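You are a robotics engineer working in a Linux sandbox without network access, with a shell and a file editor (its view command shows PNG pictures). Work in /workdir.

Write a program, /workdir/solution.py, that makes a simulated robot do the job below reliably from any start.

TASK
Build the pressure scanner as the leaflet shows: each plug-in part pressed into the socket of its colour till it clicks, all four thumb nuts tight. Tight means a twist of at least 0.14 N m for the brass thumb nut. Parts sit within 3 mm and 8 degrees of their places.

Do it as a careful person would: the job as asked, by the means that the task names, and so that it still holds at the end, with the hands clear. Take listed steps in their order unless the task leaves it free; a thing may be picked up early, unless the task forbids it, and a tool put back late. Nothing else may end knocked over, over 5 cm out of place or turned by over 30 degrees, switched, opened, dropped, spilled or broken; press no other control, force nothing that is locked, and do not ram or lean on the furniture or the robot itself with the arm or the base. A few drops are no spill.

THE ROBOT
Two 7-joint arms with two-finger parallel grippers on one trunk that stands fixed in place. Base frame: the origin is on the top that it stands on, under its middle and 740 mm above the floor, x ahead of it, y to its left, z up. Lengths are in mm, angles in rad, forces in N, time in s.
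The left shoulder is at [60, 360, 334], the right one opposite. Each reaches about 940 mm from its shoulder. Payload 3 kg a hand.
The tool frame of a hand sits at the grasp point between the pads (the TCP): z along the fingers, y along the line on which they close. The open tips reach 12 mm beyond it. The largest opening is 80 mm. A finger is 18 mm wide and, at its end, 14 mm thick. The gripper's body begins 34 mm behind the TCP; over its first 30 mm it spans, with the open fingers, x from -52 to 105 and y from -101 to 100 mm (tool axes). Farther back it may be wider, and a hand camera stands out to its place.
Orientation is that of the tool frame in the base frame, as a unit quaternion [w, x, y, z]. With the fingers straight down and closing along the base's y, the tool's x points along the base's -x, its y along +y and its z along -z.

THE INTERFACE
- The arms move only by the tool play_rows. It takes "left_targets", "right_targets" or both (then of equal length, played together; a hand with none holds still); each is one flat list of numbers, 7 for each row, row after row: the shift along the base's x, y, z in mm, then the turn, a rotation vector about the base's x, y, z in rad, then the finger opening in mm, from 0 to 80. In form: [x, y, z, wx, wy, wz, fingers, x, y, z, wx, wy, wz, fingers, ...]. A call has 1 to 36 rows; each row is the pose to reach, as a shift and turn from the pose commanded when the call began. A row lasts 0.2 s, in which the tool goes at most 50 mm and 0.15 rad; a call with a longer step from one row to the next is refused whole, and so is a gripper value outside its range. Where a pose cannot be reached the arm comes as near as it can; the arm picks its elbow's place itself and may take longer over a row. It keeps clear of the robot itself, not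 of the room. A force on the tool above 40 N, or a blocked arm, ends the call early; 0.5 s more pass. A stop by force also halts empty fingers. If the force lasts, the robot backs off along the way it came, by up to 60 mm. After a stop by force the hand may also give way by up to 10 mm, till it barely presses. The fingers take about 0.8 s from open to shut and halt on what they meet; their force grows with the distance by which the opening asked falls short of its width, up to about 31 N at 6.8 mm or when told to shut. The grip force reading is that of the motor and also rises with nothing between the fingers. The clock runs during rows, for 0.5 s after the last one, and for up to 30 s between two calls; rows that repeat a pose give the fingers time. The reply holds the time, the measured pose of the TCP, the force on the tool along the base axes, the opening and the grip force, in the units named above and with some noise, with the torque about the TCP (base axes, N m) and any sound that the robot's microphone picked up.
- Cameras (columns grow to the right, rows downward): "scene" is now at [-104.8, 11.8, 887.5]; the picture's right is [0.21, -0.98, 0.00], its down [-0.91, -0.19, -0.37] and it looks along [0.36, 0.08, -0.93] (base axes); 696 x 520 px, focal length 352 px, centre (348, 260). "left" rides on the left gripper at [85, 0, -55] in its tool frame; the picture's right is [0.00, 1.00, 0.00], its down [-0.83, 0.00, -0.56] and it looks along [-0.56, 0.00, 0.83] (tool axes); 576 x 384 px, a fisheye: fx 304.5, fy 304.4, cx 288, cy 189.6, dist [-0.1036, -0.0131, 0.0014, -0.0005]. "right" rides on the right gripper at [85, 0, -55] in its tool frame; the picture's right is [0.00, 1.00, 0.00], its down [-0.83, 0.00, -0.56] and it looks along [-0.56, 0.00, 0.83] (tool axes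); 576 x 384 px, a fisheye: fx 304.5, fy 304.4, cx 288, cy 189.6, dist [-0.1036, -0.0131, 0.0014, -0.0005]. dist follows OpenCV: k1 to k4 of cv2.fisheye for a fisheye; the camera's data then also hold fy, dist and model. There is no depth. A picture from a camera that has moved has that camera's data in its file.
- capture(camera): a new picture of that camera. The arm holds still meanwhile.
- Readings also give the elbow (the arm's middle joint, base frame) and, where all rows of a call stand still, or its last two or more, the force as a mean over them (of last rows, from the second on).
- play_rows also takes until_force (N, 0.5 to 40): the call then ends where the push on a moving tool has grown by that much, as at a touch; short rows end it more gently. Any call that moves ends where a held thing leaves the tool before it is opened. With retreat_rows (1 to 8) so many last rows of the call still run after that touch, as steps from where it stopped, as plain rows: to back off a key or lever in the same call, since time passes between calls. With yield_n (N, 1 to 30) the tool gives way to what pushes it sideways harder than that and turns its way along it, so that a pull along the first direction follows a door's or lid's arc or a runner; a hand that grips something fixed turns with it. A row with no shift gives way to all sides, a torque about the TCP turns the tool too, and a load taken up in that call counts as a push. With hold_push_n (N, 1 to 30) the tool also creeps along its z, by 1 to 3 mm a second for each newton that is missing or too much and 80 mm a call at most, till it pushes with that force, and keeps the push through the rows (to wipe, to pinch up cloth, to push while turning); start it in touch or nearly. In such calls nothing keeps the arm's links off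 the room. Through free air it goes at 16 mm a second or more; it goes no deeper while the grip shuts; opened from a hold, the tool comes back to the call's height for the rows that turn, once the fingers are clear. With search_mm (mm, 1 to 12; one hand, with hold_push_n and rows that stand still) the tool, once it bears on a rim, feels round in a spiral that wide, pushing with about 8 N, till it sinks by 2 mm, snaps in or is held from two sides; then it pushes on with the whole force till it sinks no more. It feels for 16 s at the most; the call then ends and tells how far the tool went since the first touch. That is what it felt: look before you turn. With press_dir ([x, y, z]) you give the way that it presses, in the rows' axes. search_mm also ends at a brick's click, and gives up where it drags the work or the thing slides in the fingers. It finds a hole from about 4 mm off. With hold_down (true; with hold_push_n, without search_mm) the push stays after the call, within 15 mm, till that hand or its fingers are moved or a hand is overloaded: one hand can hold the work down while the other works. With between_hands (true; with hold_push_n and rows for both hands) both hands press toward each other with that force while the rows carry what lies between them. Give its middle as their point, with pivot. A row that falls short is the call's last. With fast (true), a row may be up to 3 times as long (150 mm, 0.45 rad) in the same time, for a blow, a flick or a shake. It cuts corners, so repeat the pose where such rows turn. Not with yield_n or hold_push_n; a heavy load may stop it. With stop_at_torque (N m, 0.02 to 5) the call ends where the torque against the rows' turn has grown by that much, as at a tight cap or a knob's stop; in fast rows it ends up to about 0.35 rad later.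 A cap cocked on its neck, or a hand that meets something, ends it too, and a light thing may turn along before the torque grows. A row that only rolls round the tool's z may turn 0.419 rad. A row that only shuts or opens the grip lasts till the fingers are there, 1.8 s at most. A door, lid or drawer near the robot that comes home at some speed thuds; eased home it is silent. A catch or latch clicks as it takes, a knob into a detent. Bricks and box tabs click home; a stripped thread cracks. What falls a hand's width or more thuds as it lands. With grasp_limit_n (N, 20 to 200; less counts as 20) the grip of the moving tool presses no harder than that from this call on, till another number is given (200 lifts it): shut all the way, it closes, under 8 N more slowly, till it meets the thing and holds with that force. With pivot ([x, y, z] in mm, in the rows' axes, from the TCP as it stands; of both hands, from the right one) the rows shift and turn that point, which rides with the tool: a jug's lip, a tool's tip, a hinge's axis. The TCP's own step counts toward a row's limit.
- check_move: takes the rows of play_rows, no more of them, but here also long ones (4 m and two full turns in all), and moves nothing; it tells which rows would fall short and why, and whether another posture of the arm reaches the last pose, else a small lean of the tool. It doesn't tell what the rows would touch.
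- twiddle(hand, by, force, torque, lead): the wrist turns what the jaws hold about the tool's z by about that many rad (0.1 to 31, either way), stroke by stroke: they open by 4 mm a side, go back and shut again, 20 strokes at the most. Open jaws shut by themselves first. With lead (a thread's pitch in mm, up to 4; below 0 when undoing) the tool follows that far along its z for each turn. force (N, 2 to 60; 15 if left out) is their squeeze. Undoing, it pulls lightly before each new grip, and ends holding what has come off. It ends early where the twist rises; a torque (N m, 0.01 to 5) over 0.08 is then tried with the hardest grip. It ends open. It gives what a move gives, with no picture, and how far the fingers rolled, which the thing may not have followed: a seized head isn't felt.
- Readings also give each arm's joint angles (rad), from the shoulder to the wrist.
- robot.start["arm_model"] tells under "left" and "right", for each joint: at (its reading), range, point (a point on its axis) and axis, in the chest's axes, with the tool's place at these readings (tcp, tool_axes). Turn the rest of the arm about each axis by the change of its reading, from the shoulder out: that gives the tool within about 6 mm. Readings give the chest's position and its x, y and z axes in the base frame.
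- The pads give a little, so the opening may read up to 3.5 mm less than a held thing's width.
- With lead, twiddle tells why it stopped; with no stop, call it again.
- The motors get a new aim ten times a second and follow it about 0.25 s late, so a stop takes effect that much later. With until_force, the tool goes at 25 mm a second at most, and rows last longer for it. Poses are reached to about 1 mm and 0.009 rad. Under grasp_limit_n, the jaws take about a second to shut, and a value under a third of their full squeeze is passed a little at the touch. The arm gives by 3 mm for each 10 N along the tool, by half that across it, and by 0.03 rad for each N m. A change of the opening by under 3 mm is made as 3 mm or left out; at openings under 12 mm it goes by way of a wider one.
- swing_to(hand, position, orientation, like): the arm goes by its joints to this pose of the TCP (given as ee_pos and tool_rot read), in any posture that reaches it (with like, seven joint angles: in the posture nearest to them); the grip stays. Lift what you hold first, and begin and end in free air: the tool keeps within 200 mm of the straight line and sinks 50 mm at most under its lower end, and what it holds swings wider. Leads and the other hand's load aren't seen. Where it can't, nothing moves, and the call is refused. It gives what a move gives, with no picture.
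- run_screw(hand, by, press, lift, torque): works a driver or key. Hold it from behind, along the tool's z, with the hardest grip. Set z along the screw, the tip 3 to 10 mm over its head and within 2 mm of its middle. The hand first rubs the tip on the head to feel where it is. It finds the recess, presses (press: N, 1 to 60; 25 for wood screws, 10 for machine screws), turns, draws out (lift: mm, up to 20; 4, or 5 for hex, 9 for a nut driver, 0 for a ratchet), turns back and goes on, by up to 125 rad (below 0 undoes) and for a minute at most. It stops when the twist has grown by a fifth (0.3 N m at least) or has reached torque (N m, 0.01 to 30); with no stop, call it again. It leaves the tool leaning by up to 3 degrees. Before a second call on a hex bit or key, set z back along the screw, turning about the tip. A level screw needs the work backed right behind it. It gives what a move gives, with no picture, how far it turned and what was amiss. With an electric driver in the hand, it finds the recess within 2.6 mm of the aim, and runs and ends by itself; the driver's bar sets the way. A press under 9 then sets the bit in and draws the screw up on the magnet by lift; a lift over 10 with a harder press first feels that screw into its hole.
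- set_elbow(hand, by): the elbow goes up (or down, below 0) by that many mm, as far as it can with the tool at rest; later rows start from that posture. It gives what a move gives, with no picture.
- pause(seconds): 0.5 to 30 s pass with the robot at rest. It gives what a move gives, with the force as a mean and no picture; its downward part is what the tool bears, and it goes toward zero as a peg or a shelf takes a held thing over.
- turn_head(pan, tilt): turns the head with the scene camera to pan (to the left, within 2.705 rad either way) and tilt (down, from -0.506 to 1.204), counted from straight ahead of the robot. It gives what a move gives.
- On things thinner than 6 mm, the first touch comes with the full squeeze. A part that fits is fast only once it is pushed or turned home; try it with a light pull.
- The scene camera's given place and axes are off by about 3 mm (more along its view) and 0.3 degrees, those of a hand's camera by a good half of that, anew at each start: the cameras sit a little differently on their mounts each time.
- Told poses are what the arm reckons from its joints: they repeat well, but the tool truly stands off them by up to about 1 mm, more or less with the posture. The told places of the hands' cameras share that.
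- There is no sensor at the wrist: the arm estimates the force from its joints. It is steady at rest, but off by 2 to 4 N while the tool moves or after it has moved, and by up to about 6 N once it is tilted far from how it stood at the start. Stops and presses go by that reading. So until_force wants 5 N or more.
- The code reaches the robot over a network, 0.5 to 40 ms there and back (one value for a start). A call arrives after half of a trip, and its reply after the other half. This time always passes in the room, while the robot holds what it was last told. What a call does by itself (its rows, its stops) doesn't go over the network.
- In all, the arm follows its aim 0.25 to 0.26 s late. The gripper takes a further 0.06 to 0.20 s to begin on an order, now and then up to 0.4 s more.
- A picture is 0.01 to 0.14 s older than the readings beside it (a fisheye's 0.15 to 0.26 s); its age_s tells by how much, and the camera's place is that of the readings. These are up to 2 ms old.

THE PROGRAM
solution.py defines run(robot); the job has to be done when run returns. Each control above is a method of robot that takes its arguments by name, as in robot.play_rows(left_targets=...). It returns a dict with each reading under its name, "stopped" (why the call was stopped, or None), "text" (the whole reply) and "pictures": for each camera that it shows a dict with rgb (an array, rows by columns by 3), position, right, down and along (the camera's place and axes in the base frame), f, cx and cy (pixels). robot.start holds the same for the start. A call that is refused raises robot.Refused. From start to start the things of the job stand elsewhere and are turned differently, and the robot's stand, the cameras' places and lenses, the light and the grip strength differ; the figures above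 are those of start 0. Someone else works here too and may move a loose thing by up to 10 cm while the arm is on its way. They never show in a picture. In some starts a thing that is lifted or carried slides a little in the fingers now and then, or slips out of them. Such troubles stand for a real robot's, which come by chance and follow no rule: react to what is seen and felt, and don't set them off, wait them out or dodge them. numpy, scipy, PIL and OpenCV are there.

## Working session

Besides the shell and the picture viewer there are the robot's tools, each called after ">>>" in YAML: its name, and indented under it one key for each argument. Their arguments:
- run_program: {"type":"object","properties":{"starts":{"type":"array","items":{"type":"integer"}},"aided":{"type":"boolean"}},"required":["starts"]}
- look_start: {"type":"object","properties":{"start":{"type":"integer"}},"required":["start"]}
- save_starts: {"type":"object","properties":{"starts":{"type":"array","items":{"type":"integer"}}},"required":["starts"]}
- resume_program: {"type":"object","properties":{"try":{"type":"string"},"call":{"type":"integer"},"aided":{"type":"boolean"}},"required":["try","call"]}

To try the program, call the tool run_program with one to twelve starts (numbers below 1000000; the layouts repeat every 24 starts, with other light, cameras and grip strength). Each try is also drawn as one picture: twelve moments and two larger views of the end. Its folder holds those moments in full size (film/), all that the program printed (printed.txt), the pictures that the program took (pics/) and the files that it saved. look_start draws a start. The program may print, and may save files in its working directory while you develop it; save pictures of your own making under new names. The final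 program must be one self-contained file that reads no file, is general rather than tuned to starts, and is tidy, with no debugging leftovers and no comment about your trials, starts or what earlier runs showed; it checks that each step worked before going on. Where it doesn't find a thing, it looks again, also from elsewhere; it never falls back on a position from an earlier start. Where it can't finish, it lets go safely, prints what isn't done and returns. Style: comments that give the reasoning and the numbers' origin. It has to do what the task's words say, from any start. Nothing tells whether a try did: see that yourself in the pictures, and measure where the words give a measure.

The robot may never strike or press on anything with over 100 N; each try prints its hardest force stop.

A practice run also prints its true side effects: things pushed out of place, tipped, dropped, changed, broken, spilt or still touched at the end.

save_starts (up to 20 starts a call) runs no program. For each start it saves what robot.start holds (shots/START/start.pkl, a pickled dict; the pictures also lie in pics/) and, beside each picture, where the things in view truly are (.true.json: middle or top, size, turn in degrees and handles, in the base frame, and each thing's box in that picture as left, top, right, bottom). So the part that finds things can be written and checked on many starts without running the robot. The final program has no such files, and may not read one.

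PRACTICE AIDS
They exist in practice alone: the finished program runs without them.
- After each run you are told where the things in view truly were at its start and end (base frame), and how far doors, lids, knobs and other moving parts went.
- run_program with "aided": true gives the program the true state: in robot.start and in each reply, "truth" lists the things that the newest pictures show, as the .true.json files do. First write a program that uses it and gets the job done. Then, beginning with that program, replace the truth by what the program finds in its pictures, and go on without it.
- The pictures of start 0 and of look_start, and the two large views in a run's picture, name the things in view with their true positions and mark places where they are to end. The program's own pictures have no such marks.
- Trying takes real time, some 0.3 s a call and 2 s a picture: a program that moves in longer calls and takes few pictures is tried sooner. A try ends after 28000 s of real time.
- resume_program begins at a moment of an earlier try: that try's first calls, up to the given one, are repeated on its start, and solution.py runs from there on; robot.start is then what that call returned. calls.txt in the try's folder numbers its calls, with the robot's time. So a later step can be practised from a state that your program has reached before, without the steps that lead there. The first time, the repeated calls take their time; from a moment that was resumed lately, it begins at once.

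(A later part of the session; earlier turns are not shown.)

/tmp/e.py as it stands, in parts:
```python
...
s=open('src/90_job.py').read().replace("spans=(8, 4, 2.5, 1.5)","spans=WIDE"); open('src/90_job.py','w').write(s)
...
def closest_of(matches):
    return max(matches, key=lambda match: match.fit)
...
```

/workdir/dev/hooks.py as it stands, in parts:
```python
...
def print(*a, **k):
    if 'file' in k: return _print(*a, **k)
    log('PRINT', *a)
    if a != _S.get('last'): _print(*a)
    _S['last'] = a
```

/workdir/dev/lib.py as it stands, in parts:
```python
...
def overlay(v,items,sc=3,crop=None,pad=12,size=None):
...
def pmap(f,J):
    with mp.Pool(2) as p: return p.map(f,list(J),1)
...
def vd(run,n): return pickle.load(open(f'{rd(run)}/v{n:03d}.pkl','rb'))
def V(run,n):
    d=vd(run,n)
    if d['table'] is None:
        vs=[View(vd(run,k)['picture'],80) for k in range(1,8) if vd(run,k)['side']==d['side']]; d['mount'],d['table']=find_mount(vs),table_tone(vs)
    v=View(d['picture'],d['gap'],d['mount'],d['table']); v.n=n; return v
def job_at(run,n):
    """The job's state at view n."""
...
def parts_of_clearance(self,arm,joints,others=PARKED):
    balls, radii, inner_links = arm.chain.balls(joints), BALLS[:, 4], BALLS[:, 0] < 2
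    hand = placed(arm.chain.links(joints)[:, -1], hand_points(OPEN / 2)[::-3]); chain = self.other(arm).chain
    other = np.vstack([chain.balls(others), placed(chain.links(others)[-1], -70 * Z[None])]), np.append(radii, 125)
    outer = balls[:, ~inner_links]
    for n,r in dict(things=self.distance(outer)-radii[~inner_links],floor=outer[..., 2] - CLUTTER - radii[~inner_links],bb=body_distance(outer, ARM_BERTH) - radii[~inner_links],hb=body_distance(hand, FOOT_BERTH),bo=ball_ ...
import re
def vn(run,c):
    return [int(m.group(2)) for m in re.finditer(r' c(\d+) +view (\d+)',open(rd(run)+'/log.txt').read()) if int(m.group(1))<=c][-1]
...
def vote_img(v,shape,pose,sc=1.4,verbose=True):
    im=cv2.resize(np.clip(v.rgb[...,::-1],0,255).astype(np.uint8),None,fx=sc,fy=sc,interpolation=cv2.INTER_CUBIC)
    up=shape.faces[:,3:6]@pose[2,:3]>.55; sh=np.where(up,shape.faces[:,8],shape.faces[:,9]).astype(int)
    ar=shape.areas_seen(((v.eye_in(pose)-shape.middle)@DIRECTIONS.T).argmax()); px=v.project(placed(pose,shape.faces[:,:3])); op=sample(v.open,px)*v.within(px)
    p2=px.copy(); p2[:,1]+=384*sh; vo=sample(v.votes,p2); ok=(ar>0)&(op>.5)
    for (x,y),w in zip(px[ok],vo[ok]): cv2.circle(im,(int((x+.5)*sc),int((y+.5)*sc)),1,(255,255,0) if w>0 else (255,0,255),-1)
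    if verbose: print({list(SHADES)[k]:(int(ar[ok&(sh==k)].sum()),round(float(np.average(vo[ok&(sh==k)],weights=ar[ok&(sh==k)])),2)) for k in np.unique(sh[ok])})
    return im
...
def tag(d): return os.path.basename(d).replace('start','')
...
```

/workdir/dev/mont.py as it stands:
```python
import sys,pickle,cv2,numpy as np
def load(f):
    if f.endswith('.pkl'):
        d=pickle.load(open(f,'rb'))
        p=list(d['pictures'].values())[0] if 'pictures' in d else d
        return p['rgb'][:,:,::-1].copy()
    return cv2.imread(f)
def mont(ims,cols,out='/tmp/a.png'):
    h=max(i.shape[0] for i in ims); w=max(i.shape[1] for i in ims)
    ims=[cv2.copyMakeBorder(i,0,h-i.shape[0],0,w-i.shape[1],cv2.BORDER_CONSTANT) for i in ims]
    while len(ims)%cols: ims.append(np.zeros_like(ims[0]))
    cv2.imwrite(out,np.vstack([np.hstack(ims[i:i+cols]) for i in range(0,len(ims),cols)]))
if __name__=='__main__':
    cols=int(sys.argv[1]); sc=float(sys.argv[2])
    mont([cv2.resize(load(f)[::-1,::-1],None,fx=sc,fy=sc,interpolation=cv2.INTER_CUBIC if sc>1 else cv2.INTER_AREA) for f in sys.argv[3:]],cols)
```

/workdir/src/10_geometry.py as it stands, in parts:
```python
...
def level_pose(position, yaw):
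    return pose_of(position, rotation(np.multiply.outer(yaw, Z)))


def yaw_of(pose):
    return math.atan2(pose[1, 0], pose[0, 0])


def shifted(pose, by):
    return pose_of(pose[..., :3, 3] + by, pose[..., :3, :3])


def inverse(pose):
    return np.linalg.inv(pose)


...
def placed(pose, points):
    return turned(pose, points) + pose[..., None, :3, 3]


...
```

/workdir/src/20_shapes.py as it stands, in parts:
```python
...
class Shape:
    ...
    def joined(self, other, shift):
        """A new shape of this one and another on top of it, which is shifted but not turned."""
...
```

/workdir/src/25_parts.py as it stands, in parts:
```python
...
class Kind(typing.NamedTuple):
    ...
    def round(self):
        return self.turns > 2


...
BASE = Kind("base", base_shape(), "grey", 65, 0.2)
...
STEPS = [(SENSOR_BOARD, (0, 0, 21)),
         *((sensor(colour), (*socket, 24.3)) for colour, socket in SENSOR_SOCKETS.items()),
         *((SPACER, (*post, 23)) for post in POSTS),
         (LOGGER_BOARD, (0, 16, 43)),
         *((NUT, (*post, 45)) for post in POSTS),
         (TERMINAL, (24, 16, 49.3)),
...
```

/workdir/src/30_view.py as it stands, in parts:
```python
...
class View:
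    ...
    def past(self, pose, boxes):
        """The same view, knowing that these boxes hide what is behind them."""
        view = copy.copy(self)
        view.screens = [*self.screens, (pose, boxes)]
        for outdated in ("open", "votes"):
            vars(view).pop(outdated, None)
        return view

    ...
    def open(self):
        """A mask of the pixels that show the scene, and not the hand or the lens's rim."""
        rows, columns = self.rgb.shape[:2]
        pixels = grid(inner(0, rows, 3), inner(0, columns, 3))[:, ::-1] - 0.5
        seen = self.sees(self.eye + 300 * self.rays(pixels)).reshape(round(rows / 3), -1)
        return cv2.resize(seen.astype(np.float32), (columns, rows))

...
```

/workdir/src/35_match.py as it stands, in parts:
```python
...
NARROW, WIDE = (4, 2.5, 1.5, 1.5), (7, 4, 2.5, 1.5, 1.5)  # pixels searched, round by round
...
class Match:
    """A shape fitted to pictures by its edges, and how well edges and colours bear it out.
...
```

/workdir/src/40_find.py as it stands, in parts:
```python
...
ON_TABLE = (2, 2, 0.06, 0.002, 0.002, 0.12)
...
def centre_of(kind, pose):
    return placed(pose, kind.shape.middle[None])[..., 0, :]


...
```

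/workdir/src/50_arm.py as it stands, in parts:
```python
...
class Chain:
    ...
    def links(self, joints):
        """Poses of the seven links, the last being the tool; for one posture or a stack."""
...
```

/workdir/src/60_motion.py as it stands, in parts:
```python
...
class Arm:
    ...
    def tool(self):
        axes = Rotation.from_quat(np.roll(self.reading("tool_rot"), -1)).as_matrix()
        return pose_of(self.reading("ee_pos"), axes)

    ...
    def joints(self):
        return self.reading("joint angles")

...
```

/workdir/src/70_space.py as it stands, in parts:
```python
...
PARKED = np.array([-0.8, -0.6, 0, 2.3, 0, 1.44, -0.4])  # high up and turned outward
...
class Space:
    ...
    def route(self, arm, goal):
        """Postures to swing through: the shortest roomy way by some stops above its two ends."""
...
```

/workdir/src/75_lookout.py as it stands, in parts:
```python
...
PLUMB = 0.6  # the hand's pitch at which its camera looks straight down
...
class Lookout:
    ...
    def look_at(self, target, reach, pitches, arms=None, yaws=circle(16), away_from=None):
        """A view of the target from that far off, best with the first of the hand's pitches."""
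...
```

```bash
cd /workdir && cut -c1-300 runs/030_start0/log.txt
```

```text
probe 488.1 q7 -2.211 T [0.07, 0.15, 0.29] z 67.0 Fz -0.7 gap 24.8 0.0 
free 0.14 0.05 -/16.2 -/16.2 -/16.2 0.37/16.2 0.30/16.2 0.06/16.2 -/16.2 0.15/16.2 []
free 0.14 0.15 -/16.2 0.36/16.2 -/16.2 -/16.2 -/16.7 -/16.7 -/16.7 0.12/16.7 []
free 0.2 0.05 -/16.7 -/16.5 -/16.2 0.10/16.2 0.35/16.2 -/16.2 -/16.2 -/16.2 []
free 0.2 0.15 0.14/16.2 0.13/16.2 -/16.2 0.25/16.2 -/16.2 0.37/16.2 -/16.2 0.33/16.2 []
free 0.26 0.05 -/16.2 -/16.7 -/16.5 0.10/16.2 -/16.2 -/16.2 -/16.2 -/16.2 []
free 0.26 0.15 -/16.2 -/16.2 -/16.7 -/16.5 -/16.2 -/16.2 -/16.2 -/16.2 []
   TRUE {'centre': [337.0, 28.0, 53.0], 'yaw': 174.0}
-
   TRUE {'centre': [336.0, 28.0, 52.0], 'yaw': -105.0}
-
   TRUE {'centre': [336.0, 28.0, 52.0], 'yaw': -25.0}
-
   TRUE {'centre': [337.0, 28.0, 51.0], 'yaw': 64.0}
tight 0.2 0.05 0.07/15.9 0.17/15.9 0.43/15.9 0.05/15.9 0.23/15.9 []
tight 0.2 0.15 0.02/15.9 0.18/15.9 0.03/15.9 0.04/15.9 0.03/15.9 []
   TRUE {'centre': [337.0, 28.0, 51.0], 'yaw': 2.0}
tight 0.26 0.05 0.01/15.9 0.02/15.9 0.01/15.9 0.01/15.9 0.02/15.9 []
tight 0.26 0.15 0.02/16.2 0.04/16.2 -/15.9 0.06/15.9 -/16.5 []
   TRUE {'centre': [337.0, 28.0, 51.0], 'yaw': 0.0}
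tight 0.32 0.05 0.19/15.9 0.04/15.9 0.02/15.9 0.06/16.2 -/15.9 []
tight 0.32 0.15 -/16.7 -/16.7 -/15.9 -/16.2 -/16.7 []
   TRUE {'centre': [337.0, 28.0, 51.0], 'yaw': -3.0}
tight 0.4 0.05 0.39/15.9 -/16.2 0.21/15.9 0.14/16.5 -/15.9 []
tight 0.4 0.15 -/16.5 0.22/15.9 -/15.9 -/16.7 -/16.7 []
   TRUE {'centre': [337.0, 28.0, 51.0], 'yaw': -7.0}
tight 0.5 0.05 -/16.2 -/15.9 -/16.7 -/16.7 -/16.2 []
tight 0.5 0.15 -/16.2 0.21/15.9 -/16.2 -/16.7 -/16.7 []
   TRUE {'centre': [291.0, 74.0, 6.0], 'yaw': -154.0}
tight 0.65 0.05 -/15.9 -/15.9 -/16.7 -/16.7 -/16.5 []
tight 0.65 0.15 -/17.0 -/16.5 -/15.9 -/16.5 -/16.7 []
   TRUE {'centre': [337.0, 28.0, 51.0], 'yaw': -15.0}
{'name': 'brass thumb nut', 'centre': [337.0, 28.0, 51.0], 'size': [18.0, 18.0, 12.0], 'yaw': -15.0, 'tilt': 0, 'foot_top_z': [45.0, 57.0]}
```

```bash
cd /workdir && for s in 0 1 4 19 5; do grep -h -B3 -A1 "STOP" runs/028_start$s/log.txt | grep -B3 -A1 -P "STOP (?!.*(changed by as much|torque grew|sank and bears))" | grep -v "view" | sed -e 's/  */ /g' | cut -c1-200 | sed "s/^/$s:/" | tail -22; done
```

```text
0: 947.4 c616 . play_ l [310.9 -57.3 83.4] F [ 1.4 -1.5 1.1] gap 15.1 
0: 949.4 c617 . play_ l [310.2 -57.4 73. ] F [-0.3 -0.8 0.6] gap 15.1 {'until_force': 12} STOP stopped in row 8 (left hand): the force on the tool changed by as much as was asked; the commanded pose now
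0: 950.9 c618 . play_ l [310. -57.4 71.8] F [-0.9 7.2 11.7] gap 15.1 {'hold_push_n': 29} 
0: 951.5 c619 . play_ l [310.1 -56.9 69.8] F [-0.3 -0.8 2.2] gap 15.1 STOP stopped in row 1 (left hand): the force on the tool passed its limit at 40 N (the readings are from after the HEARD snap
0: 952.2 c620 . play_ l [310.1 -56.9 69.8] F [-0.4 -1. 1.9] gap 15.1 
1: 105.1 c62 insert at [ 266.2 -128.6 43.6] yaw -90 tilt 180.0
1: 106.4 c63 . play_ r [ 265.6 -128.4 56.3] F [-0.3 -1. 0.4] gap 17.2 
1: 108.6 c64 . play_ r [ 266.5 -128.7 44.9] F [ 0.1 -0.6 0.2] gap 17.2 {'until_force': 12} STOP stopped in row 8 (right hand): the force on the tool changed by as much as was asked; the commanded pose n
1: 109.6 c65 . play_ r [ 266.1 -128.2 44.2] F [-0.2 -1. 0.3] gap 17.2 {'hold_push_n': 29} STOP stopped in row 3 (right hand): the force on the tool passed its limit at 40 N (the readings are from after 
1: 110.3 c66 . play_ r [ 266.2 -128.4 44.2] F [-0.7 -1. 1.3] gap 17.2 
1:--
1:1139.1 c697 . play_ l [320.1 -57.9 87.9] F [-1.4 -1.4 0.6] gap 19.2 
1:1139.1 c697 insert at [320.3 -57.3 68.8] yaw 89 tilt 180.0
1:1139.8 c698 . play_ l [320.6 -57.1 81.9] F [-1.8 -0.9 1.8] gap 19.2 
1:1141.7 c699 . play_ l [318.9 -58.1 73.7] F [-2.1 1.1 2.2] gap 19.2 {'until_force': 12} STOP stopped in row 7 (left hand): the force on the tool passed its limit at 40 N (the readings are from after th
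1:1145.3 c700 . play_ l [318.9 -58.9 69. ] F [-1.2 -2.7 1.8] gap 19.2 {'hold_push_n': 29, 'search_mm': 4} STOP stopped in row 5 (left hand): it sank and bears again, or is held from two sides; the comma
4: 48.5 c28 fit sensor board [8, 9, 10] q0.43 e0.60 c0.72 [201.7 208.2 14.5] yaw 125 tilt 9.5 ERR [0.4 1.2 0.8] tilt 9
4: 49.9 c29 . play_ r [193.3 202.5 57.7] F [-0.6 0.9 -0.3] gap 22.1 
4: 52.5 c30 . play_ r [196.3 204.4 33.5] F [-0.4 2.1 -0.1] gap 22.3 {'until_force': 6} STOP stopped in row 10 (right hand): the force on the tool passed its limit at 40 N (the readings are from after th
4: 53.2 c31 . play_ r [196.1 204.6 34.6] F [-0.6 1.5 -0.6] gap 22.1 
19: 228.6 c144 insert at [255.6 51.7 43.8] yaw -91 tilt 180.0
19: 229.7 c145 . play_ r [255.8 51.6 57.2] F [ 0.6 -1.6 -0.1] gap 17.1 
19: 232.2 c146 . play_ r [256.8 51.7 45.3] F [ 0.9 -0.8 -1. ] gap 17.1 {'until_force': 12} STOP stopped in row 8 (right hand): the force on the tool changed by as much as was asked; the commanded pose no
19: 233.7 c147 . play_ r [256.7 52.3 44. ] F [-0.6 -0.2 -0.1] gap 17.1 {'hold_push_n': 29} STOP stopped in row 5 (right hand): the force on the tool passed its limit at 40 N (the readings are from after 
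19: 234.5 c148 . play_ r [256.7 52.3 44. ] F [-1.4 -1.1 -0.2] gap 17.1 
5:1080.0 c652 . play_ r [ 425.7 -549.2 69.4] F [ 2.3 0. -1.5] gap 19.1 
5:1081.7 c653 . swing r [ 425.2 -549.2 129.5] F [ 2.6 0.5 -0.3] gap 19.1 
5:1082.7 c654 . swing r [ 434.1 -533. 130.1] F [ 1.3 -0.3 0.1] gap 0.0 STOP stopped (right hand): the held thing left the tool; the commanded pose is now the measured one HEARD thud
5:1082.7 c654 !! line_up Setback the arm was stopped on its way
```

```bash
cd /workdir && for s in 0 1 5 4 13 19; do grep -h -E " hold |shifted in|INSERTED|STEP" runs/028_start$s/log.txt | grep -v PRINT | grep -B1 -A3 "shifted in" | grep -v -E "STEP|shifted in|^--" | sed -e 's/  */ /g' | cut -c8-200 | sed "s/^/$s:/"; done; echo; dev/lg 028 -g ' hold .*tilt ([4-9]|[1-9][0-9])'; echo;  dev/lg 028 -g ' work ' | sort -k3 | head -6; dev/lg 028_4 25 42 | cut -c1-150
```

```text
0:c110 hold f0.25 e0.33 c0.50 [-0.5 -0. -0.1] 0 | slid f0.44 e0.57 c0.56 [-0.1 0. -1.7] -1 TRUE [-1. 2.1 -0.9] tilt 0
0:c112 hold f0.45 e0.57 c0.57 [-0. -0. 0.] 0 | slid f0.45 e0.58 c0.57 [-0.3 -0. 0.3] 0 TRUE [-1.3 1.4 0.2] tilt 1
0:c132 hold f0.31 e0.50 c0.26 [-0.8 0.2 -0.1] -1 | slid f0.36 e0.59 c0.21 [-0.1 0.1 -1.1] -3 TRUE [-1.1 1.8 -0.2] tilt 1
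1:c548 hold f0.33 e0.42 c0.57 [-0.2 -0. -0. ] 0 | slid f0.48 e0.58 c0.67 [ 0.1 -0. -0.8] 4 TRUE [-3. 1.3 0.6] tilt 0
1:c550 hold f0.48 e0.57 c0.67 [-0. 0. 0.] -0 | slid f0.49 e0.59 c0.69 [ 0.2 0. -0.5] -2 TRUE [-3.3 1.7 1.4] tilt 0
1:c570 hold f0.03 e0.05 c0.38 [0.1 0. 0. ] -0 | slid f0.63 e0.73 c0.73 [-0.2 -0.2 -1.8] 1 TRUE [-2.4 -0.8 -1.6] tilt 0
1:c572 hold f0.62 e0.72 c0.73 [ 0. -0. -0.] -0 | slid f0.63 e0.73 c0.72 [ 0.6 -0.1 -0.4] 0 TRUE [-2.1 -0.9 0.1] tilt 1
1:c576 INSERTED off [-0.5 0.6 1.2]
5:57 hold f0.20 e0.28 c0.45 [-0.1 -0. -0. ] 2 | slid f0.43 e0.55 c0.57 [ 0.2 -0.1 1.2] -3 TRUE [ 0.7 -0.2 1.8] tilt 0
5:59 hold f0.45 e0.57 c0.57 [ 0. -0. -0.] 0 | slid f0.45 e0.57 c0.58 [-0.2 -0. 0.1] 0 TRUE [ 0.8 -0.2 0. ] tilt 3
5:c65 INSERTED off [ 0.2 -1. 0.4]
5:c183 hold f0.01 e0.12 c-0.85 [ 0.2 -0. 0.1] -0 | slid f0.05 e0.36 c-0.72 [-0.1 0. -1.1] 4 TRUE [-0.8 1.4 -1.6] tilt 0
5:c185 hold f0.06 e0.35 c-0.63 [0. 0. 0.] -0 | slid f0.06 e0.35 c-0.63 [ 0. -0. 0.] -0 TRUE [-0.7 1.2 -0.7] tilt 4
5:c204 hold f0.48 e0.61 c0.58 [-0.6 -0.1 -0.1] 0 | slid f0.48 e0.61 c0.57 [-0. -0. -0.7] -1 TRUE [-1.5 0.9 -0.8] tilt 0
5:c384 hold f0.21 e0.31 c0.39 [-0.4 -0. -0.1] 0 | slid f0.51 e0.61 c0.66 [-1.1 -0.1 3.6] -1 TRUE [ -60.4 -106.4 23.8] tilt 0
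5:c386 hold f0.52 e0.63 c0.66 [-0. -0. 0.] -0 | slid f0.54 e0.64 c0.69 [-1.1 -0. 0.9] -1 TRUE [ -60.5 -107.3 22. ] tilt 0
5:c391 INSERTED off [ 0. -0.8 -1.1]

5:c185 hold f0.06 e0.35 c-0.63 [0. 0. 0.] -0 | slid f0.06 e0.35 c-0.63 [0. -0. 0.] -0 TRUE [-0.7 1.2 -0.7] tilt 4

5:c536 work f0.21 e0.27 c0.61 [336.8 -32.4 -0. ] yaw 30 tilt 0.1 ERR [-1.2 -0.5 -1. ] tilt 0
4:c411 work f0.23 e0.48 c-0.04 [333.8 13.8 0. ] yaw -83 tilt 0.0 ERR [-0.2 0.8 -1. ] tilt 0
5:c542 work f0.24 e0.31 c0.55 [335.9 -32.2 -0.1] yaw 30 tilt 0.4 ERR [-1.9 -0.3 -1.1] tilt 0
5:c386 work f0.24 e0.37 c0.31 [339.9 -32.8 -0. ] yaw 30 tilt 0.0 ERR [-1.1 0.2 -1. ] tilt 0
0:c639 work f0.25 e0.37 c0.34 [293.3 -34.1 -0. ] yaw -90 tilt 0.1 ERR [-1.7 -0.1 -1. ] tilt 0
5:c553 work f0.27 e0.34 c0.61 [335.7 -31.8 -0. ] yaw 30 tilt 0.2 ERR [-2.3 0.1 -1. ] tilt 0
c25 fit sensor board [8, 9] q0.59 e0.73 c0.81 [201.6 208.4 13.5] yaw 125 tilt 9.4 ERR [0.4 1.4 -0.2] tilt 9
c25 GRASP right cost 6.4 square False lay -0.22 open 22.0 [196.6 205. 28.2] yaw -53 tilt 169.6 room [23.9]
c28 fit sensor board [8, 9, 10] q0.43 e0.60 c0.72 [201.7 208.2 14.5] yaw 125 tilt 9.5 ERR [0.4 1.2 0.8] tilt 9
c30 . play_ r [196.3 204.4 33.5] F [-0.4 2.1 -0.1] gap 22.3 uf STOP the force on the tool passed its limit at 40 N (the readings are from after th
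c31 !! pick Setback the fingers did not get down round the sensor board
c32 STEP 0 sensor board (0, 0, 21)
c38 fit sensor board [11, 12] q0.55 e0.70 c0.79 [201. 208.1 14.1] yaw 125 tilt 9.5 ERR [0.7 1.1 1.4] tilt 9
c38 GRASP right cost 7.3 square False lay 0.65 open 22.0 [197.5 202.8 28. ] yaw 131 tilt 147.4 room [25.8]
c41 fit sensor board [11, 12, 13] q0.53 e0.70 c0.76 [200.5 208.1 13.8] yaw 125 tilt 9.2 ERR [0.3 1.1 1.1] tilt 9
```

```bash
cd /workdir && cat > dev/t_ins.py <<'E'
exec(open('/workdir/dev/lib.py').read())
@functools.lru_cache(None)
def work(n):
    return BASE.shape if n==0 else work(n-1).joined(STEPS[n-1][0].shape,STEPS[n-1][1])
def vec(s): return np.array(s.split(),float)
def insertions(runs):
    out=[]
    for d in sorted(sum((glob.glob(f'/workdir/runs/{r}_*') for r in runs),[])):
        n=0; cur=None; pick=None; want=False
        for l in open(d+'/log.txt'):
            m=re.search(r' view (\d+)',l)
            if m:
                n=int(m.group(1))
                if want: want-=1; pick=n
            elif 'GRASP' in l: want=2
            elif ' work ' in l: wn=n
            elif 'insert at' in l: cur=dict(d=d,pick=pick,wn=wn,at=vec(re.search(r'\[(.*?)\]',l).group(1)),search=False,touch=None)
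            elif cur and 'until_force' in l and cur['touch'] is None: cur['touch']=vec(re.search(r'\[(.*?)\]',l).group(1))-cur['at']
            elif cur and 'search_mm' in l: cur['search']=True
            elif cur and 'INSERTED' in l: cur['off']=vec(re.search(r'\[(.*?)\]',l).group(1)); out.append(cur); cur=None
    return out
def true_of(D,k,c):
    T=[t for t in D['truth'] if k.name.split()[0] in t['name']]
    t=min(T,key=lambda t:np.linalg.norm(t['centre']-c)) if T else None
    return t if t and np.linalg.norm(t['centre']-c)<10 else None
def one(e):
    d=e['d']; D=vd(d,e['wn']); v=V(d,e['wn']); k,p=STEPS[D['done']]; h=D['hold']; R=v.tool[:3,:3]; B=D['things']['base']; W=work(D['done'])
    vp=V(d,e['pick']); mp_=closest_of(Match(k.shape,shifted(vp.tool@h,x*vp.tool[:3,0]),[vp],(2,.3,.1,.02,.02,.02),vp.tool[:3,:3],WIDE) for x in(-2,0,2))
    dx=(inverse(vp.tool)@mp_.pose-h)[:3,3]
    mh=closest_of(Match(k.shape,shifted(v.tool@h,x*R[:,0]),[v],(2,.3,.1,.02,.02,.02),R,WIDE) for x in(-2,0,2)); dh=(inverse(v.tool)@mh.pose-h)[:3,3]
    vv=v.past(v.tool@h,k.shape.solids)
    m0=Match(W,B,[vv],ON_TABLE,spans=(10,)+WIDE); m1=Match(W,m0.pose,[vv],(2,2,1.5,.002,.002,.12)); m2=Match(W,m0.pose,[vv],(2,2,1.5,.006,.006,.12))
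    s0,s1,s2=[placed(m.pose,np.array([p],float))[0] for m in(m0,m1,m2)]
    tb=true_of(D,BASE,centre_of(BASE,B)); tp=true_of(D,k,centre_of(k,v.tool@h)); te=np.full(3,np.nan)
    if tb and tp:
        ts=placed(level_pose([*tb['centre'][:2],0],yaw_of(m0.pose)),np.array([p],float))[0]
        te=(ts-s0)@R-(tp['centre']-centre_of(k,v.tool@h))@R
    return dict(e,k=k.name,side=D['side'],dx=dx,dh=dh,f1=(s1-s0)@R,f2=(s2-s0)@R,te=te,offt=e['off']@R,toucht=e['touch']@R,e0=m0.edges,e1=m1.edges,fit=mp_.fit)
if __name__=='__main__':
    R=pmap(one,insertions(sys.argv[1:])); pickle.dump(R,open('/tmp/ins.pk','wb'))
    np.set_printoptions(precision=1)
    print(len(R),'searches',sum(r['search'] for r in R))
    for r in R:
        if r['search']: print(tag(r['d']),r['wn'],r['k'][:8],r['side'][0],'touch',r['toucht'],'off',r['offt'][:2],'true',r['te'][:2],'pick',r['dx'][:2],'hold',r['dh'][:2],'freez',r['f1'],f"{r['e0']:.2f} {r['e1']:.2f}")
    A=lambda k:np.array([r[k] for r in R])[:,:2]
    for t in ('te','offt'):
      for n,c in dict(none=0,pick=-A('dx'),hold=-A('dh'),freez=A('f1'),both=A('f1')-A('dx'),both2=A('f2')-A('dx'),bothh=A('f1')-A('dh')).items(): print(t,n,np.nanmean(A(t)-c,0).round(2).tolist(),np.nanstd(A(t)-c,0).round(2).tolist())
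E
python3 dev/t_ins.py 028 | sed -e 's/  */ /g' -e 's/\[ /[/g'
```

```text
96 searches 37
028_0 37 yellow s l touch [-0.3 -0.2 -5.6] off [2.7 1. ] true [1.1 -0.7] pick [-1.9 0. ] hold [-1.5 0.2] freez [-0.6 0.2 1.3] 0.54 0.61
028_0 52 spacer l touch [-0.4 -0.3 -32.5] off [-1.5 1.8] true [-1.3 -0.1] pick [1.5 -0. ] hold [1.4 0. ] freez [-0.7 -0.8 1.5] 0.52 0.58
028_0 58 spacer l touch [0.1 -0.6 -32. ] off [0.3 2.7] true [0.7 0.3] pick [-1.7 -0. ] hold [-1.7 0. ] freez [-0.2 -0.3 1.6] 0.43 0.56
028_0 64 spacer l touch [-0. -0.1 -31.3] off [-0.6 -0.6] true [-0.9 0.3] pick [1.5 0. ] hold [1.3 0. ] freez [-1.3 -0.3 1.4] 0.49 0.60
028_0 70 spacer l touch [-0.2 -0.2 -32. ] off [1.1 1.1] true [-0.4 1.5] pick [0. 0.] hold [-0.2 0. ] freez [0. -0.1 -0.1] 0.50 0.51
028_0 84 thumb nu r touch [0.9 -0. -5.4] off [-0.7 1.5] true [nan nan] pick [0.7 -0.1] hold [0.8 -0.1] freez [0.4 -0.3 -0.4] 0.64 0.66
028_0 109 thumb nu r touch [-0.1 -0.5 -5.4] off [0.1 1.9] true [-0.2 0.2] pick [0.6 -0.1] hold [0.7 -0.1] freez [0.3 0.1 -0.4] 0.56 0.57
028_0 132 controll l touch [-0.4 1.3 -4.4] off [0.6 1.6] true [-0.9 0.6] pick [0.6 -0. ] hold [0.8 -0. ] freez [-0.4 -0.1 1.1] 0.37 0.43
028_1 12 sensor b r touch [0.5 0.5 -34.1] off [2. 0.2] true [1.7 0.8] pick [-0.6 0. ] hold [-0.5 -0.1] freez [0.2 0.3 -0.5] 0.68 0.70
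028_1 56 spacer l touch [-0.2 0.4 -32. ] off [-1.2 -1.8] true [-0.3 -0.3] pick [-1. -0.2] hold [-0.7 -0.1] freez [-1.2 -0.1 1.5] 0.52 0.61
028_1 62 spacer l touch [-0.6 -0. -32. ] off [-1.6 -1.3] true [-1.5 -0.7] pick [0.8 -0. ] hold [0.8 0. ] freez [-0.1 -0.4 1.6] 0.47 0.57
028_1 80 logger b l touch [-0.5 0.5 -12. ] off [0.1 -1.7] true [0.8 -0.4] pick [-1. -0.1] hold [-1. -0.2] freez [-0.5 -1. 1.1] 0.57 0.60
028_1 92 thumb nu l touch [-0.5 0.3 -5.3] off [0.4 -2. ] true [1.1 0.1] pick [-2.1 -0. ] hold [-2.1 -0. ] freez [-0.6 0. 0.5] 0.59 0.61
028_1 144 controll l touch [-0.8 -1.4 -4.9] off [-1.8 -1.5] true [-1.2 0.4] pick [0.7 -0.1] hold [0.7 -0. ] freez [-0.7 -0.4 1.5] 0.42 0.50
028_13 12 sensor b r touch [0.1 1. -33.9] off [1.7 -1.4] true [1. -2.2] pick [-0.5 0. ] hold [-0.5 -0. ] freez [0.4 -0.8 -0.7] 0.50 0.51
028_13 26 blue sen l touch [-0.4 0.4 -5.6] off [1.8 0.3] true [1.6 -1.4] pick [-1.3 0.2] hold [-0.5 0.1] freez [-0.2 0.1 0.6] 0.63 0.67
028_13 124 controll r touch [0.7 -0.3 -4. ] off [-0.8 0.7] true [0.7 0.6] pick [-0.7 -0. ] hold [-0.7 -0.1] freez [0.1 -0.1 -0.3] 0.39 0.39
028_19 22 white se l touch [-0.8 0.6 -5.8] off [2.5 0.3] true [0.2 0.6] pick [-1.5 0. ] hold [-1.6 -0.1] freez [-0.3 0. 0.6] 0.50 0.53
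028_19 60 spacer l touch [-0.3 0.2 -31.9] off [0.7 1.8] true [-1.6 -0.9] pick [-0.5 -0. ] hold [-0.4 0. ] freez [-0.1 -0.1 0.6] 0.51 0.54
028_19 66 spacer l touch [-0.4 -0.3 -32.1] off [-0.1 0.9] true [0.7 -0.3] pick [-0.8 0. ] hold [-0.7 0. ] freez [-0.6 0.6 1. ] 0.46 0.50
028_19 78 logger b r touch [-0.2 0.3 -12.5] off [1.3 -1.2] true [1.4 -0.4] pick [-0.2 0. ] hold [-0.1 0.1] freez [0.3 -0.4 -0.4] 0.56 0.58
028_19 101 thumb nu r touch [-0.4 -0.3 -5.3] off [0.7 2.4] true [nan nan] pick [0.3 -0.1] hold [0.3 -0.1] freez [0.7 0.3 -0.4] 0.54 0.56
028_19 124 controll r touch [-0.6 -0.1 -3.6] off [-0.2 0.4] true [0.2 0.7] pick [0.9 -0. ] hold [0.9 -0.1] freez [0.2 -0. -0.4] 0.49 0.51
028_4 20 sensor b r touch [-0.7 0.1 -22.3] off [-0.3 3.3] true [-1.2 0.5] pick [0.9 0. ] hold [0.7 0.1] freez [0.2 -0.4 -0.3] 0.60 0.61
028_4 86 logger b l touch [-0.6 0.3 -11. ] off [-1. 1.7] true [-1.2 1.1] pick [1. -0.1] hold [0.9 -0.1] freez [0.1 -0.1 -0.1] 0.55 0.55
028_4 93 thumb nu l touch [-1.5 0.1 -5.1] off [-0. 0.3] true [nan nan] pick [-0.1 -0.1] hold [0. -0.1] freez [-0.4 -0.5 0.8] 0.51 0.54
028_4 104 thumb nu r touch [-0.7 -0.4 -5.6] off [1.8 0.3] true [-0.2 -0.9] pick [-1.5 -0. ] hold [-1.3 0. ] freez [0.7 -0.2 -0.6] 0.48 0.50
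028_4 121 thumb nu r touch [0.5 0.1 -4.8] off [0.2 1.3] true [0.5 0.8] pick [-1.2 -0.1] hold [-1.1 -0.1] freez [1.5 0.6 -1.4] 0.48 0.52
028_4 158 controll r touch [-0.6 0.3 -4.5] off [-1.8 0.4] true [-1.7 -0.5] pick [0.4 -0.1] hold [0.3 -0. ] freez [0.2 -0.1 -0.3] 0.40 0.41
028_5 46 spacer l touch [-0.2 -0.1 -31.9] off [-2.7 1.1] true [-0.8 1. ] pick [0. 0.] hold [0.5 -0.1] freez [-1.9 0. 1.8] 0.37 0.46
028_5 58 spacer l touch [-0.2 -0.6 -32. ] off [-1.5 0.9] true [-0.3 0.8] pick [-1.1 0. ] hold [-0.9 -0. ] freez [-0.8 -0.5 1.3] 0.39 0.43
028_5 75 spacer l touch [0.2 0.4 -31.9] off [2.8 -2.3] true [1.5 -1.6] pick [-1.8 -0. ] hold [-1.7 0. ] freez [-0.7 -0.7 1.3] 0.38 0.45
028_5 88 thumb nu l touch [-0.1 0.1 -5.5] off [1.1 1.3] true [0.1 0.5] pick [0.7 -0.1] hold [1.1 -0.1] freez [-0.3 0.4 0.9] 0.42 0.49
028_5 97 thumb nu l touch [0.1 -0.4 -4.4] off [-0.8 0. ] true [nan nan] pick [-3.3 -0. ] hold [-0. -0.] freez [-1.7 -0.8 1.2] 0.37 0.46
028_5 105 thumb nu l touch [-0.3 -0.2 -5.4] off [0.9 2.2] true [0.2 0.7] pick [-0.8 -0.1] hold [-0.6 -0.1] freez [-0.7 -0.2 1.5] 0.36 0.40
028_5 122 thumb nu l touch [-1. 0.5 -5.3] off [-0.4 2. ] true [-1. 0.2] pick [0.8 -0.1] hold [1.1 -0. ] freez [0. 0.4 1.2] 0.31 0.38
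028_5 146 controll r touch [-0.3 -0.3 -7.2] off [-1.3 -0.9] true [-0.2 -0.1] pick [0.5 0.1] hold [0.3 -0.1] freez [-0.1 -0. 0.8] 0.40 0.46
te none [-0.03, 0.02] [1.11, 0.72]
te pick [-0.11, -0.01] [0.95, 0.71]
te hold [-0.07, -0.01] [0.93, 0.71]
te freez [0.16, 0.14] [1.11, 0.73]
te both [0.07, 0.12] [0.92, 0.72]
te both2 [0.05, 0.11] [0.96, 0.71]
te bothh [0.12, 0.12] [0.89, 0.71]
offt none [0.08, 0.17] [0.94, 1.03]
offt pick [-0.03, 0.14] [1.09, 1.03]
offt hold [0.05, 0.14] [1.02, 1.02]
offt freez [0.27, 0.3] [0.96, 1.01]
offt both [0.16, 0.27] [1.02, 1.01]
offt both2 [0.15, 0.27] [1.02, 1.01]
offt bothh [0.23, 0.27] [1.01, 1.0]
```

```bash
cd /workdir && dev/lg 028_1 96 122 -a | grep -v -E "view|PRINT" | cut -c1-140; dev/lg 028_13 218 246 -a | grep -v -E "PRINT" | cut -c1-140
```

```text
c97 . swing r [99.8 -176.4 69.2] F [-0.4 -0.3 0.6] gap 22.2
c98 fit yellow sensor [27, 28] q0.44 e0.69 c0.63 [77.4 -231.2 0. ] yaw 156 tilt 0.0 ERR [-0.6 -1.2 0.3] tilt 0
c98 GRASP left cost 6.8 square False lay -0.40 open 26.0 [78.3 -229. 19. ] yaw 66 tilt 157.1 room [8.5]
c99 . play_ l [318.1 625. 466.4] F [1. -2.3 -0.2] gap 25.8
c100 . swing r [316.9 -625.2 467.3] F [0.3 1.3 -1.5] gap 22.2
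c101 . swing l [318.7 624.1 526.4] F [0.4 -2. 0.8] gap 25.8
c101 !! call Refused it found no way there; nothing moved
c102 . swing l [584.8 167.2 298.6] F [2.5 -0.6 1.1] gap 25.8
c102 !! call Refused it found no way there; nothing moved
c103 . swing l [409.1 -116.4 176. ] F [-0.9 0. -0.4] gap 25.8
c103 !! call Refused it found no way there; nothing moved
c104 . swing l [254.2 -200.9 120.3] F [-0.8 -1.1 1.9] gap 25.8
c104 !! call Refused it found no way there; nothing moved
c105 . swing l [167.4 -222.9 94.2] F [0. 0.4 0.4] gap 25.8
c105 !! call Refused it found no way there; nothing moved
c106 . swing l [123.3 -228.4 81.2] F [0.7 0.5 0.2] gap 25.8
c106 !! call Refused it found no way there; nothing moved
c107 . play_ l [96.3 -228.1 74.1] F [-0.4 -0.2 -0.7] gap 25.8
c107 !! pick Setback the arm was stopped on its way
c107 STEP 3 yellow sensor (-16, -32, 24.3)
c108 . swing l [243.8 -185.4 257.9] F [-0.2 -0.1 0.7] gap 25.8
c109 . swing l [123.6 -185.4 88.3] F [1.9 -1.2 0.4] gap 25.8
c111 . swing l [109.2 -203.3 83.7] F [-0.9 0. -1.3] gap 25.8
c112 fit yellow sensor [29, 30] q0.59 e0.81 c0.72 [79.1 -229.6 -0. ] yaw 156 tilt 0.0 ERR [1.1 0.4 0.2] tilt 0
c112 GRASP right cost 8.9 square False lay 0.86 open 26.0 [82.5 -221.8 17.4] yaw -114 tilt 130.7 room [12.1]
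c113 . play_ r [317.7 -624.5 466.7] F [-0.2 0.5 -1.2] gap 26.2
c114 . swing l [228.8 -203.8 143.9] F [-0.5 -0.8 1.3] gap 25.8
c115 . swing l [229. -203.6 253.8] F [0.9 0.1 -0.6] gap 25.8
c116 . swing l [317.5 625.3 466.9] F [-0.2 -0.1 1.6] gap 25.8
c117 . swing r [82.4 -222.1 67.5] F [-0.9 0.5 1.1] gap 26.2
c118 fit yellow sensor [29, 30, 31] q0.62 e0.81 c0.77 [77.7 -231. -0. ] yaw 156 tilt 0.0 ERR [-0.3 -1. 0.2] tilt 0
c119 . play_ r [81.6 -223. 45.5] F [-0.2 0.3 -0.5] gap 26.2
c120 . play_ r [81.6 -222.7 17.6] F [-1.4 0.5 0.5] gap 26.2 uf
c121 . play_ r [81.6 -222.7 17.6] F [-1.4 0.5 0.5] gap 17.4
c218 view 60 left [146.3 -130.5 125.2]
c218 fit spacer [58, 59, 60] q0.64 e0.65 c0.99 [86. -70.3 -0. ] yaw -0 tilt 0.0 ERR [1. 0.7 -0. ] tilt 0
c219 . play_ l [85.6 -70.8 45.8] F [-1.3 1.1 -0.6] gap 19.8
c220 . play_ l [86.1 -70.5 18.1] F [-2.4 1.5 -0.3] gap 19.8 uf
c221 . play_ l [86.2 -70.4 18. ] F [-2.4 1.4 -0.2] gap 11.5
c222 view 61 left [146.1 -130.7 75. ]
c223 . play_ l [85.9 -69.9 68.1] F [-1.8 1.5 0.4] gap 11.5
c224 . swing l [205.9 -69. 128. ] F [-1.5 0.9 1.2] gap 11.5
c224 !! call Refused it found no way there; nothing moved
c225 . swing l [258.1 50. 86.7] F [-1.4 0.6 1.9] gap 11.5
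c225 !! call Refused it found no way there; nothing moved
c226 . swing l [268.5 97.7 82.5] F [-0.3 1.3 0.9] gap 11.5
c226 !! call Refused it found no way there; nothing moved
c227 . play_ l [275.4 135.7 87.2] F [0.4 -0.1 1.3] gap 11.5
c228 view 62 left [341.5 81.8 144. ]
c228 hold f0.91 e0.91 c1.00 [-0.5 -0. -0.1] -0 | slid f0.91 e0.91 c0.99 [-0.1 -0. -0.4] -0 TRUE [-1. 1.1 -0.5] tilt 0
c228 work f0.39 e0.49 c0.62 [332.2 165.2 -0.1] yaw 21 tilt 0.1 ERR [0.2 0.2 -1.1] tilt 0
c229 . play_ l [277.3 135.3 87. ] F [0.5 -0.2 1.3] gap 11.5
c229 insert at [277.5 135.3 41. ] yaw -39 tilt 180.0
c230 . play_ l [277.6 134.7 79.7] F [0.7 -0.1 -0.1] gap 11.5
c231 . play_ l [277.3 135.2 40.9] F [-0.8 1.7 0.4] gap 11.5 {'until_force': 8} STOP touch
c232 . play_ l [277.3 135.2 40.9] F [-0.9 1.6 0.8] gap 11.5
c232 INSERTED off [-0.2 -0.1 -0.1]
c233 . play_ l [277.3 135.2 40.8] F [-0.8 1.7 0.4] gap 16.4
c234 . play_ l [277.2 135.4 81.3] F [0.6 2.9 -0.6] gap 16.4
c235 view 63 left [343.2 81.5 137.9]
c235 seated f0.62 e0.62 c1.00 [1. 0.5 -0.1] yaw -0 tilt 0.3
c235 DONE spacer
c235 STEP 9 logger board (0, 16, 43)
c236 . swing l [470.5 367.1 326.9] F [0. 3. 1.3] gap 16.4
c237 . swing l [350.2 366.6 156.5] F [0.8 2.7 1.9] gap 16.4
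c238 view 64 left [317. 382.5 250.9]
c239 . swing l [316.8 625.1 467.2] F [-0.7 0.7 -0.2] gap 16.4
c239 !! install Setback there is no free way for the arm
c239 STEP 9 logger board (0, 16, 43)
c240 . swing l [350.3 397.1 156.7] F [2.2 1.9 1.9] gap 16.4
c241 view 65 left [315.8 383.7 250.8]
c242 . swing l [317.8 624.5 466.8] F [-1.9 0.7 -0.4] gap 16.4
c242 !! install Setback there is no free way for the arm
c242 STEP 9 logger board (0, 16, 43)
c243 . swing l [349.7 397.1 157. ] F [1.3 2.9 1.9] gap 16.4
c244 view 66 left [315.6 384.6 251.4]
c245 . swing l [316.5 625.5 466.8] F [-1.5 2.6 0.5] gap 16.4
c246 . swing r [256.3 131. 403.9] F [1.7 -0.4 -1.1] gap 16.4
```

```bash
cd /workdir && cat > /tmp/t.py <<'E'
exec(open('/workdir/dev/lib.py').read())
j=job_at('028_13',62); a=j.arm; print(a.joints); parts_of_clearance(j.space,a,a.joints[None])
j=job_at('028_13',64); 
def travel(arm,goal):
    print(arm.side,goal,arm.chain.links(goal)[-1][:3,3]); j.link.readings['left_joint angles']=PARKED
    parts_of_clearance(j.space,arm,np.linspace(arm.joints,goal,10))
    try: print(j.space.route(arm,goal))
    except Setback as e: print(e)
    raise SystemExit
j.space.travel=travel
j.lookout.look_at(np.array([313,381,20.]),210,[0,.3,PLUMB,.9],away_from=V('028_13',64).eye)
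E
python3 /tmp/t.py
```

```text
[-1.06  0.21  1.64  2.94 -0.8   0.29 -2.47]Traceback (most recent call last):
  File "/tmp/t.py", line 2, in <module>
    j=job_at('028_13',62); a=j.arm; print(a.joints); parts_of_clearance(j.space,a,a.joints[None])
                                                     ~~~~~~~~~~~~~~~~~~^^^^^^^^^^^^^^^^^^^^^^^^^^
  File "<string>", line 78, in parts_of_clearance
NameError: name 'ARM_BERTH' is not defined
```

```bash
cd /workdir && sed -i -e 's/body_distance(outer, ARM_BERTH)/body_distance(outer, .85)/; s/FOOT_BERTH/FOOT_SCALE/g; s/ARM_BERTH/BERTH/g' dev/lib.py && python3 /tmp/t.py
```

```text
[-1.06  0.21  1.64  2.94 -0.8   0.29 -2.47]
things [47.] [1]
floor [150.] [19]
bb [69.] [13]
hb [53.] [20]
bo [355.] [23]
ho [322.] [0]
hs [168.] [4]
ht [27.] [184]
right [ 0.78  1.18  0.83  0.97 -0.8   1.27 -1.28] [343.41 368.4  138.78]
things [ 50.  57.  50.  36.   2.   4.  43. 108. 142. 197.] [ 8  6  3 16 16 19 19 19 19 19]
floor [429. 450. 462. 467. 439. 398. 355. 309. 259. 202.] [ 0  0  0  0 19 19 19 19 19 19]
bb [166. 178. 188. 191. 188. 179. 167. 154. 140.  96.] [ 0  0  0  0  0  0  0  0  0 13]
hb [103. 118. 128. 136. 145. 154. 154. 120.  87.  51.] [  9 152  21  21  21  21  69  69  69  18]
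bo [357. 395. 420. 432. 430. 415. 358. 246. 133.  23.] [10 10 10 10 10 10 20 20 20 20]
ho [765. 757. 733. 695. 614. 522. 418. 310. 206. 120.] [ 0  0  0  0 69 69  3  3  3  3]
hs [268. 326. 357. 387. 414. 439. 460. 478. 492. 504.] [ 9 21 21 21 21 21 21  0  0  0]
ht [330. 229. 115.   8. -50. -57. -22.  18.  59. 102.] [ 69  18   5   5  91  92  44  68  44 156]
there is no free way for the arm
```

```bash
cd /workdir && cat >> dev/lib.py <<'E'
@functools.lru_cache(None)
def work(n):
    return BASE.shape if n==0 else work(n-1).joined(STEPS[n-1][0].shape,STEPS[n-1][1])
E
cat > /tmp/t.py <<'E'
exec(open('/workdir/dev/lib.py').read())
ims=[]
for r,c in(('028_4',411),('028_5',536),('028_5',183),('028_4',28)):
    n=vn(r,c); D=vd(r,n); v=V(r,n)
    ims.append(vote_img(v,work(D['done']),D['things']['base'],1.1) if c>200 else overlay(v,[],1.1))
mont(ims,2)
E
python3 /tmp/t.py
```

```text
{'red': (73, -0.71), 'orange': (259, -1.0), 'yellow': (361, -0.33), 'olive': (80, 0.34), 'green': (165, 0.52), 'blue': (793, 0.09), 'grey': (117, 0.32), 'light': (19, 0.91), 'black': (83, -0.27)}
{'red': (341, 0.48), 'orange': (121, 0.93), 'yellow': (564, 0.79), 'olive': (32, -0.13), 'green': (925, -0.09), 'blue': (2795, 0.86), 'light': (58, 0.47), 'black': (979, 0.75), 'hole': (45, -0.61)}
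```

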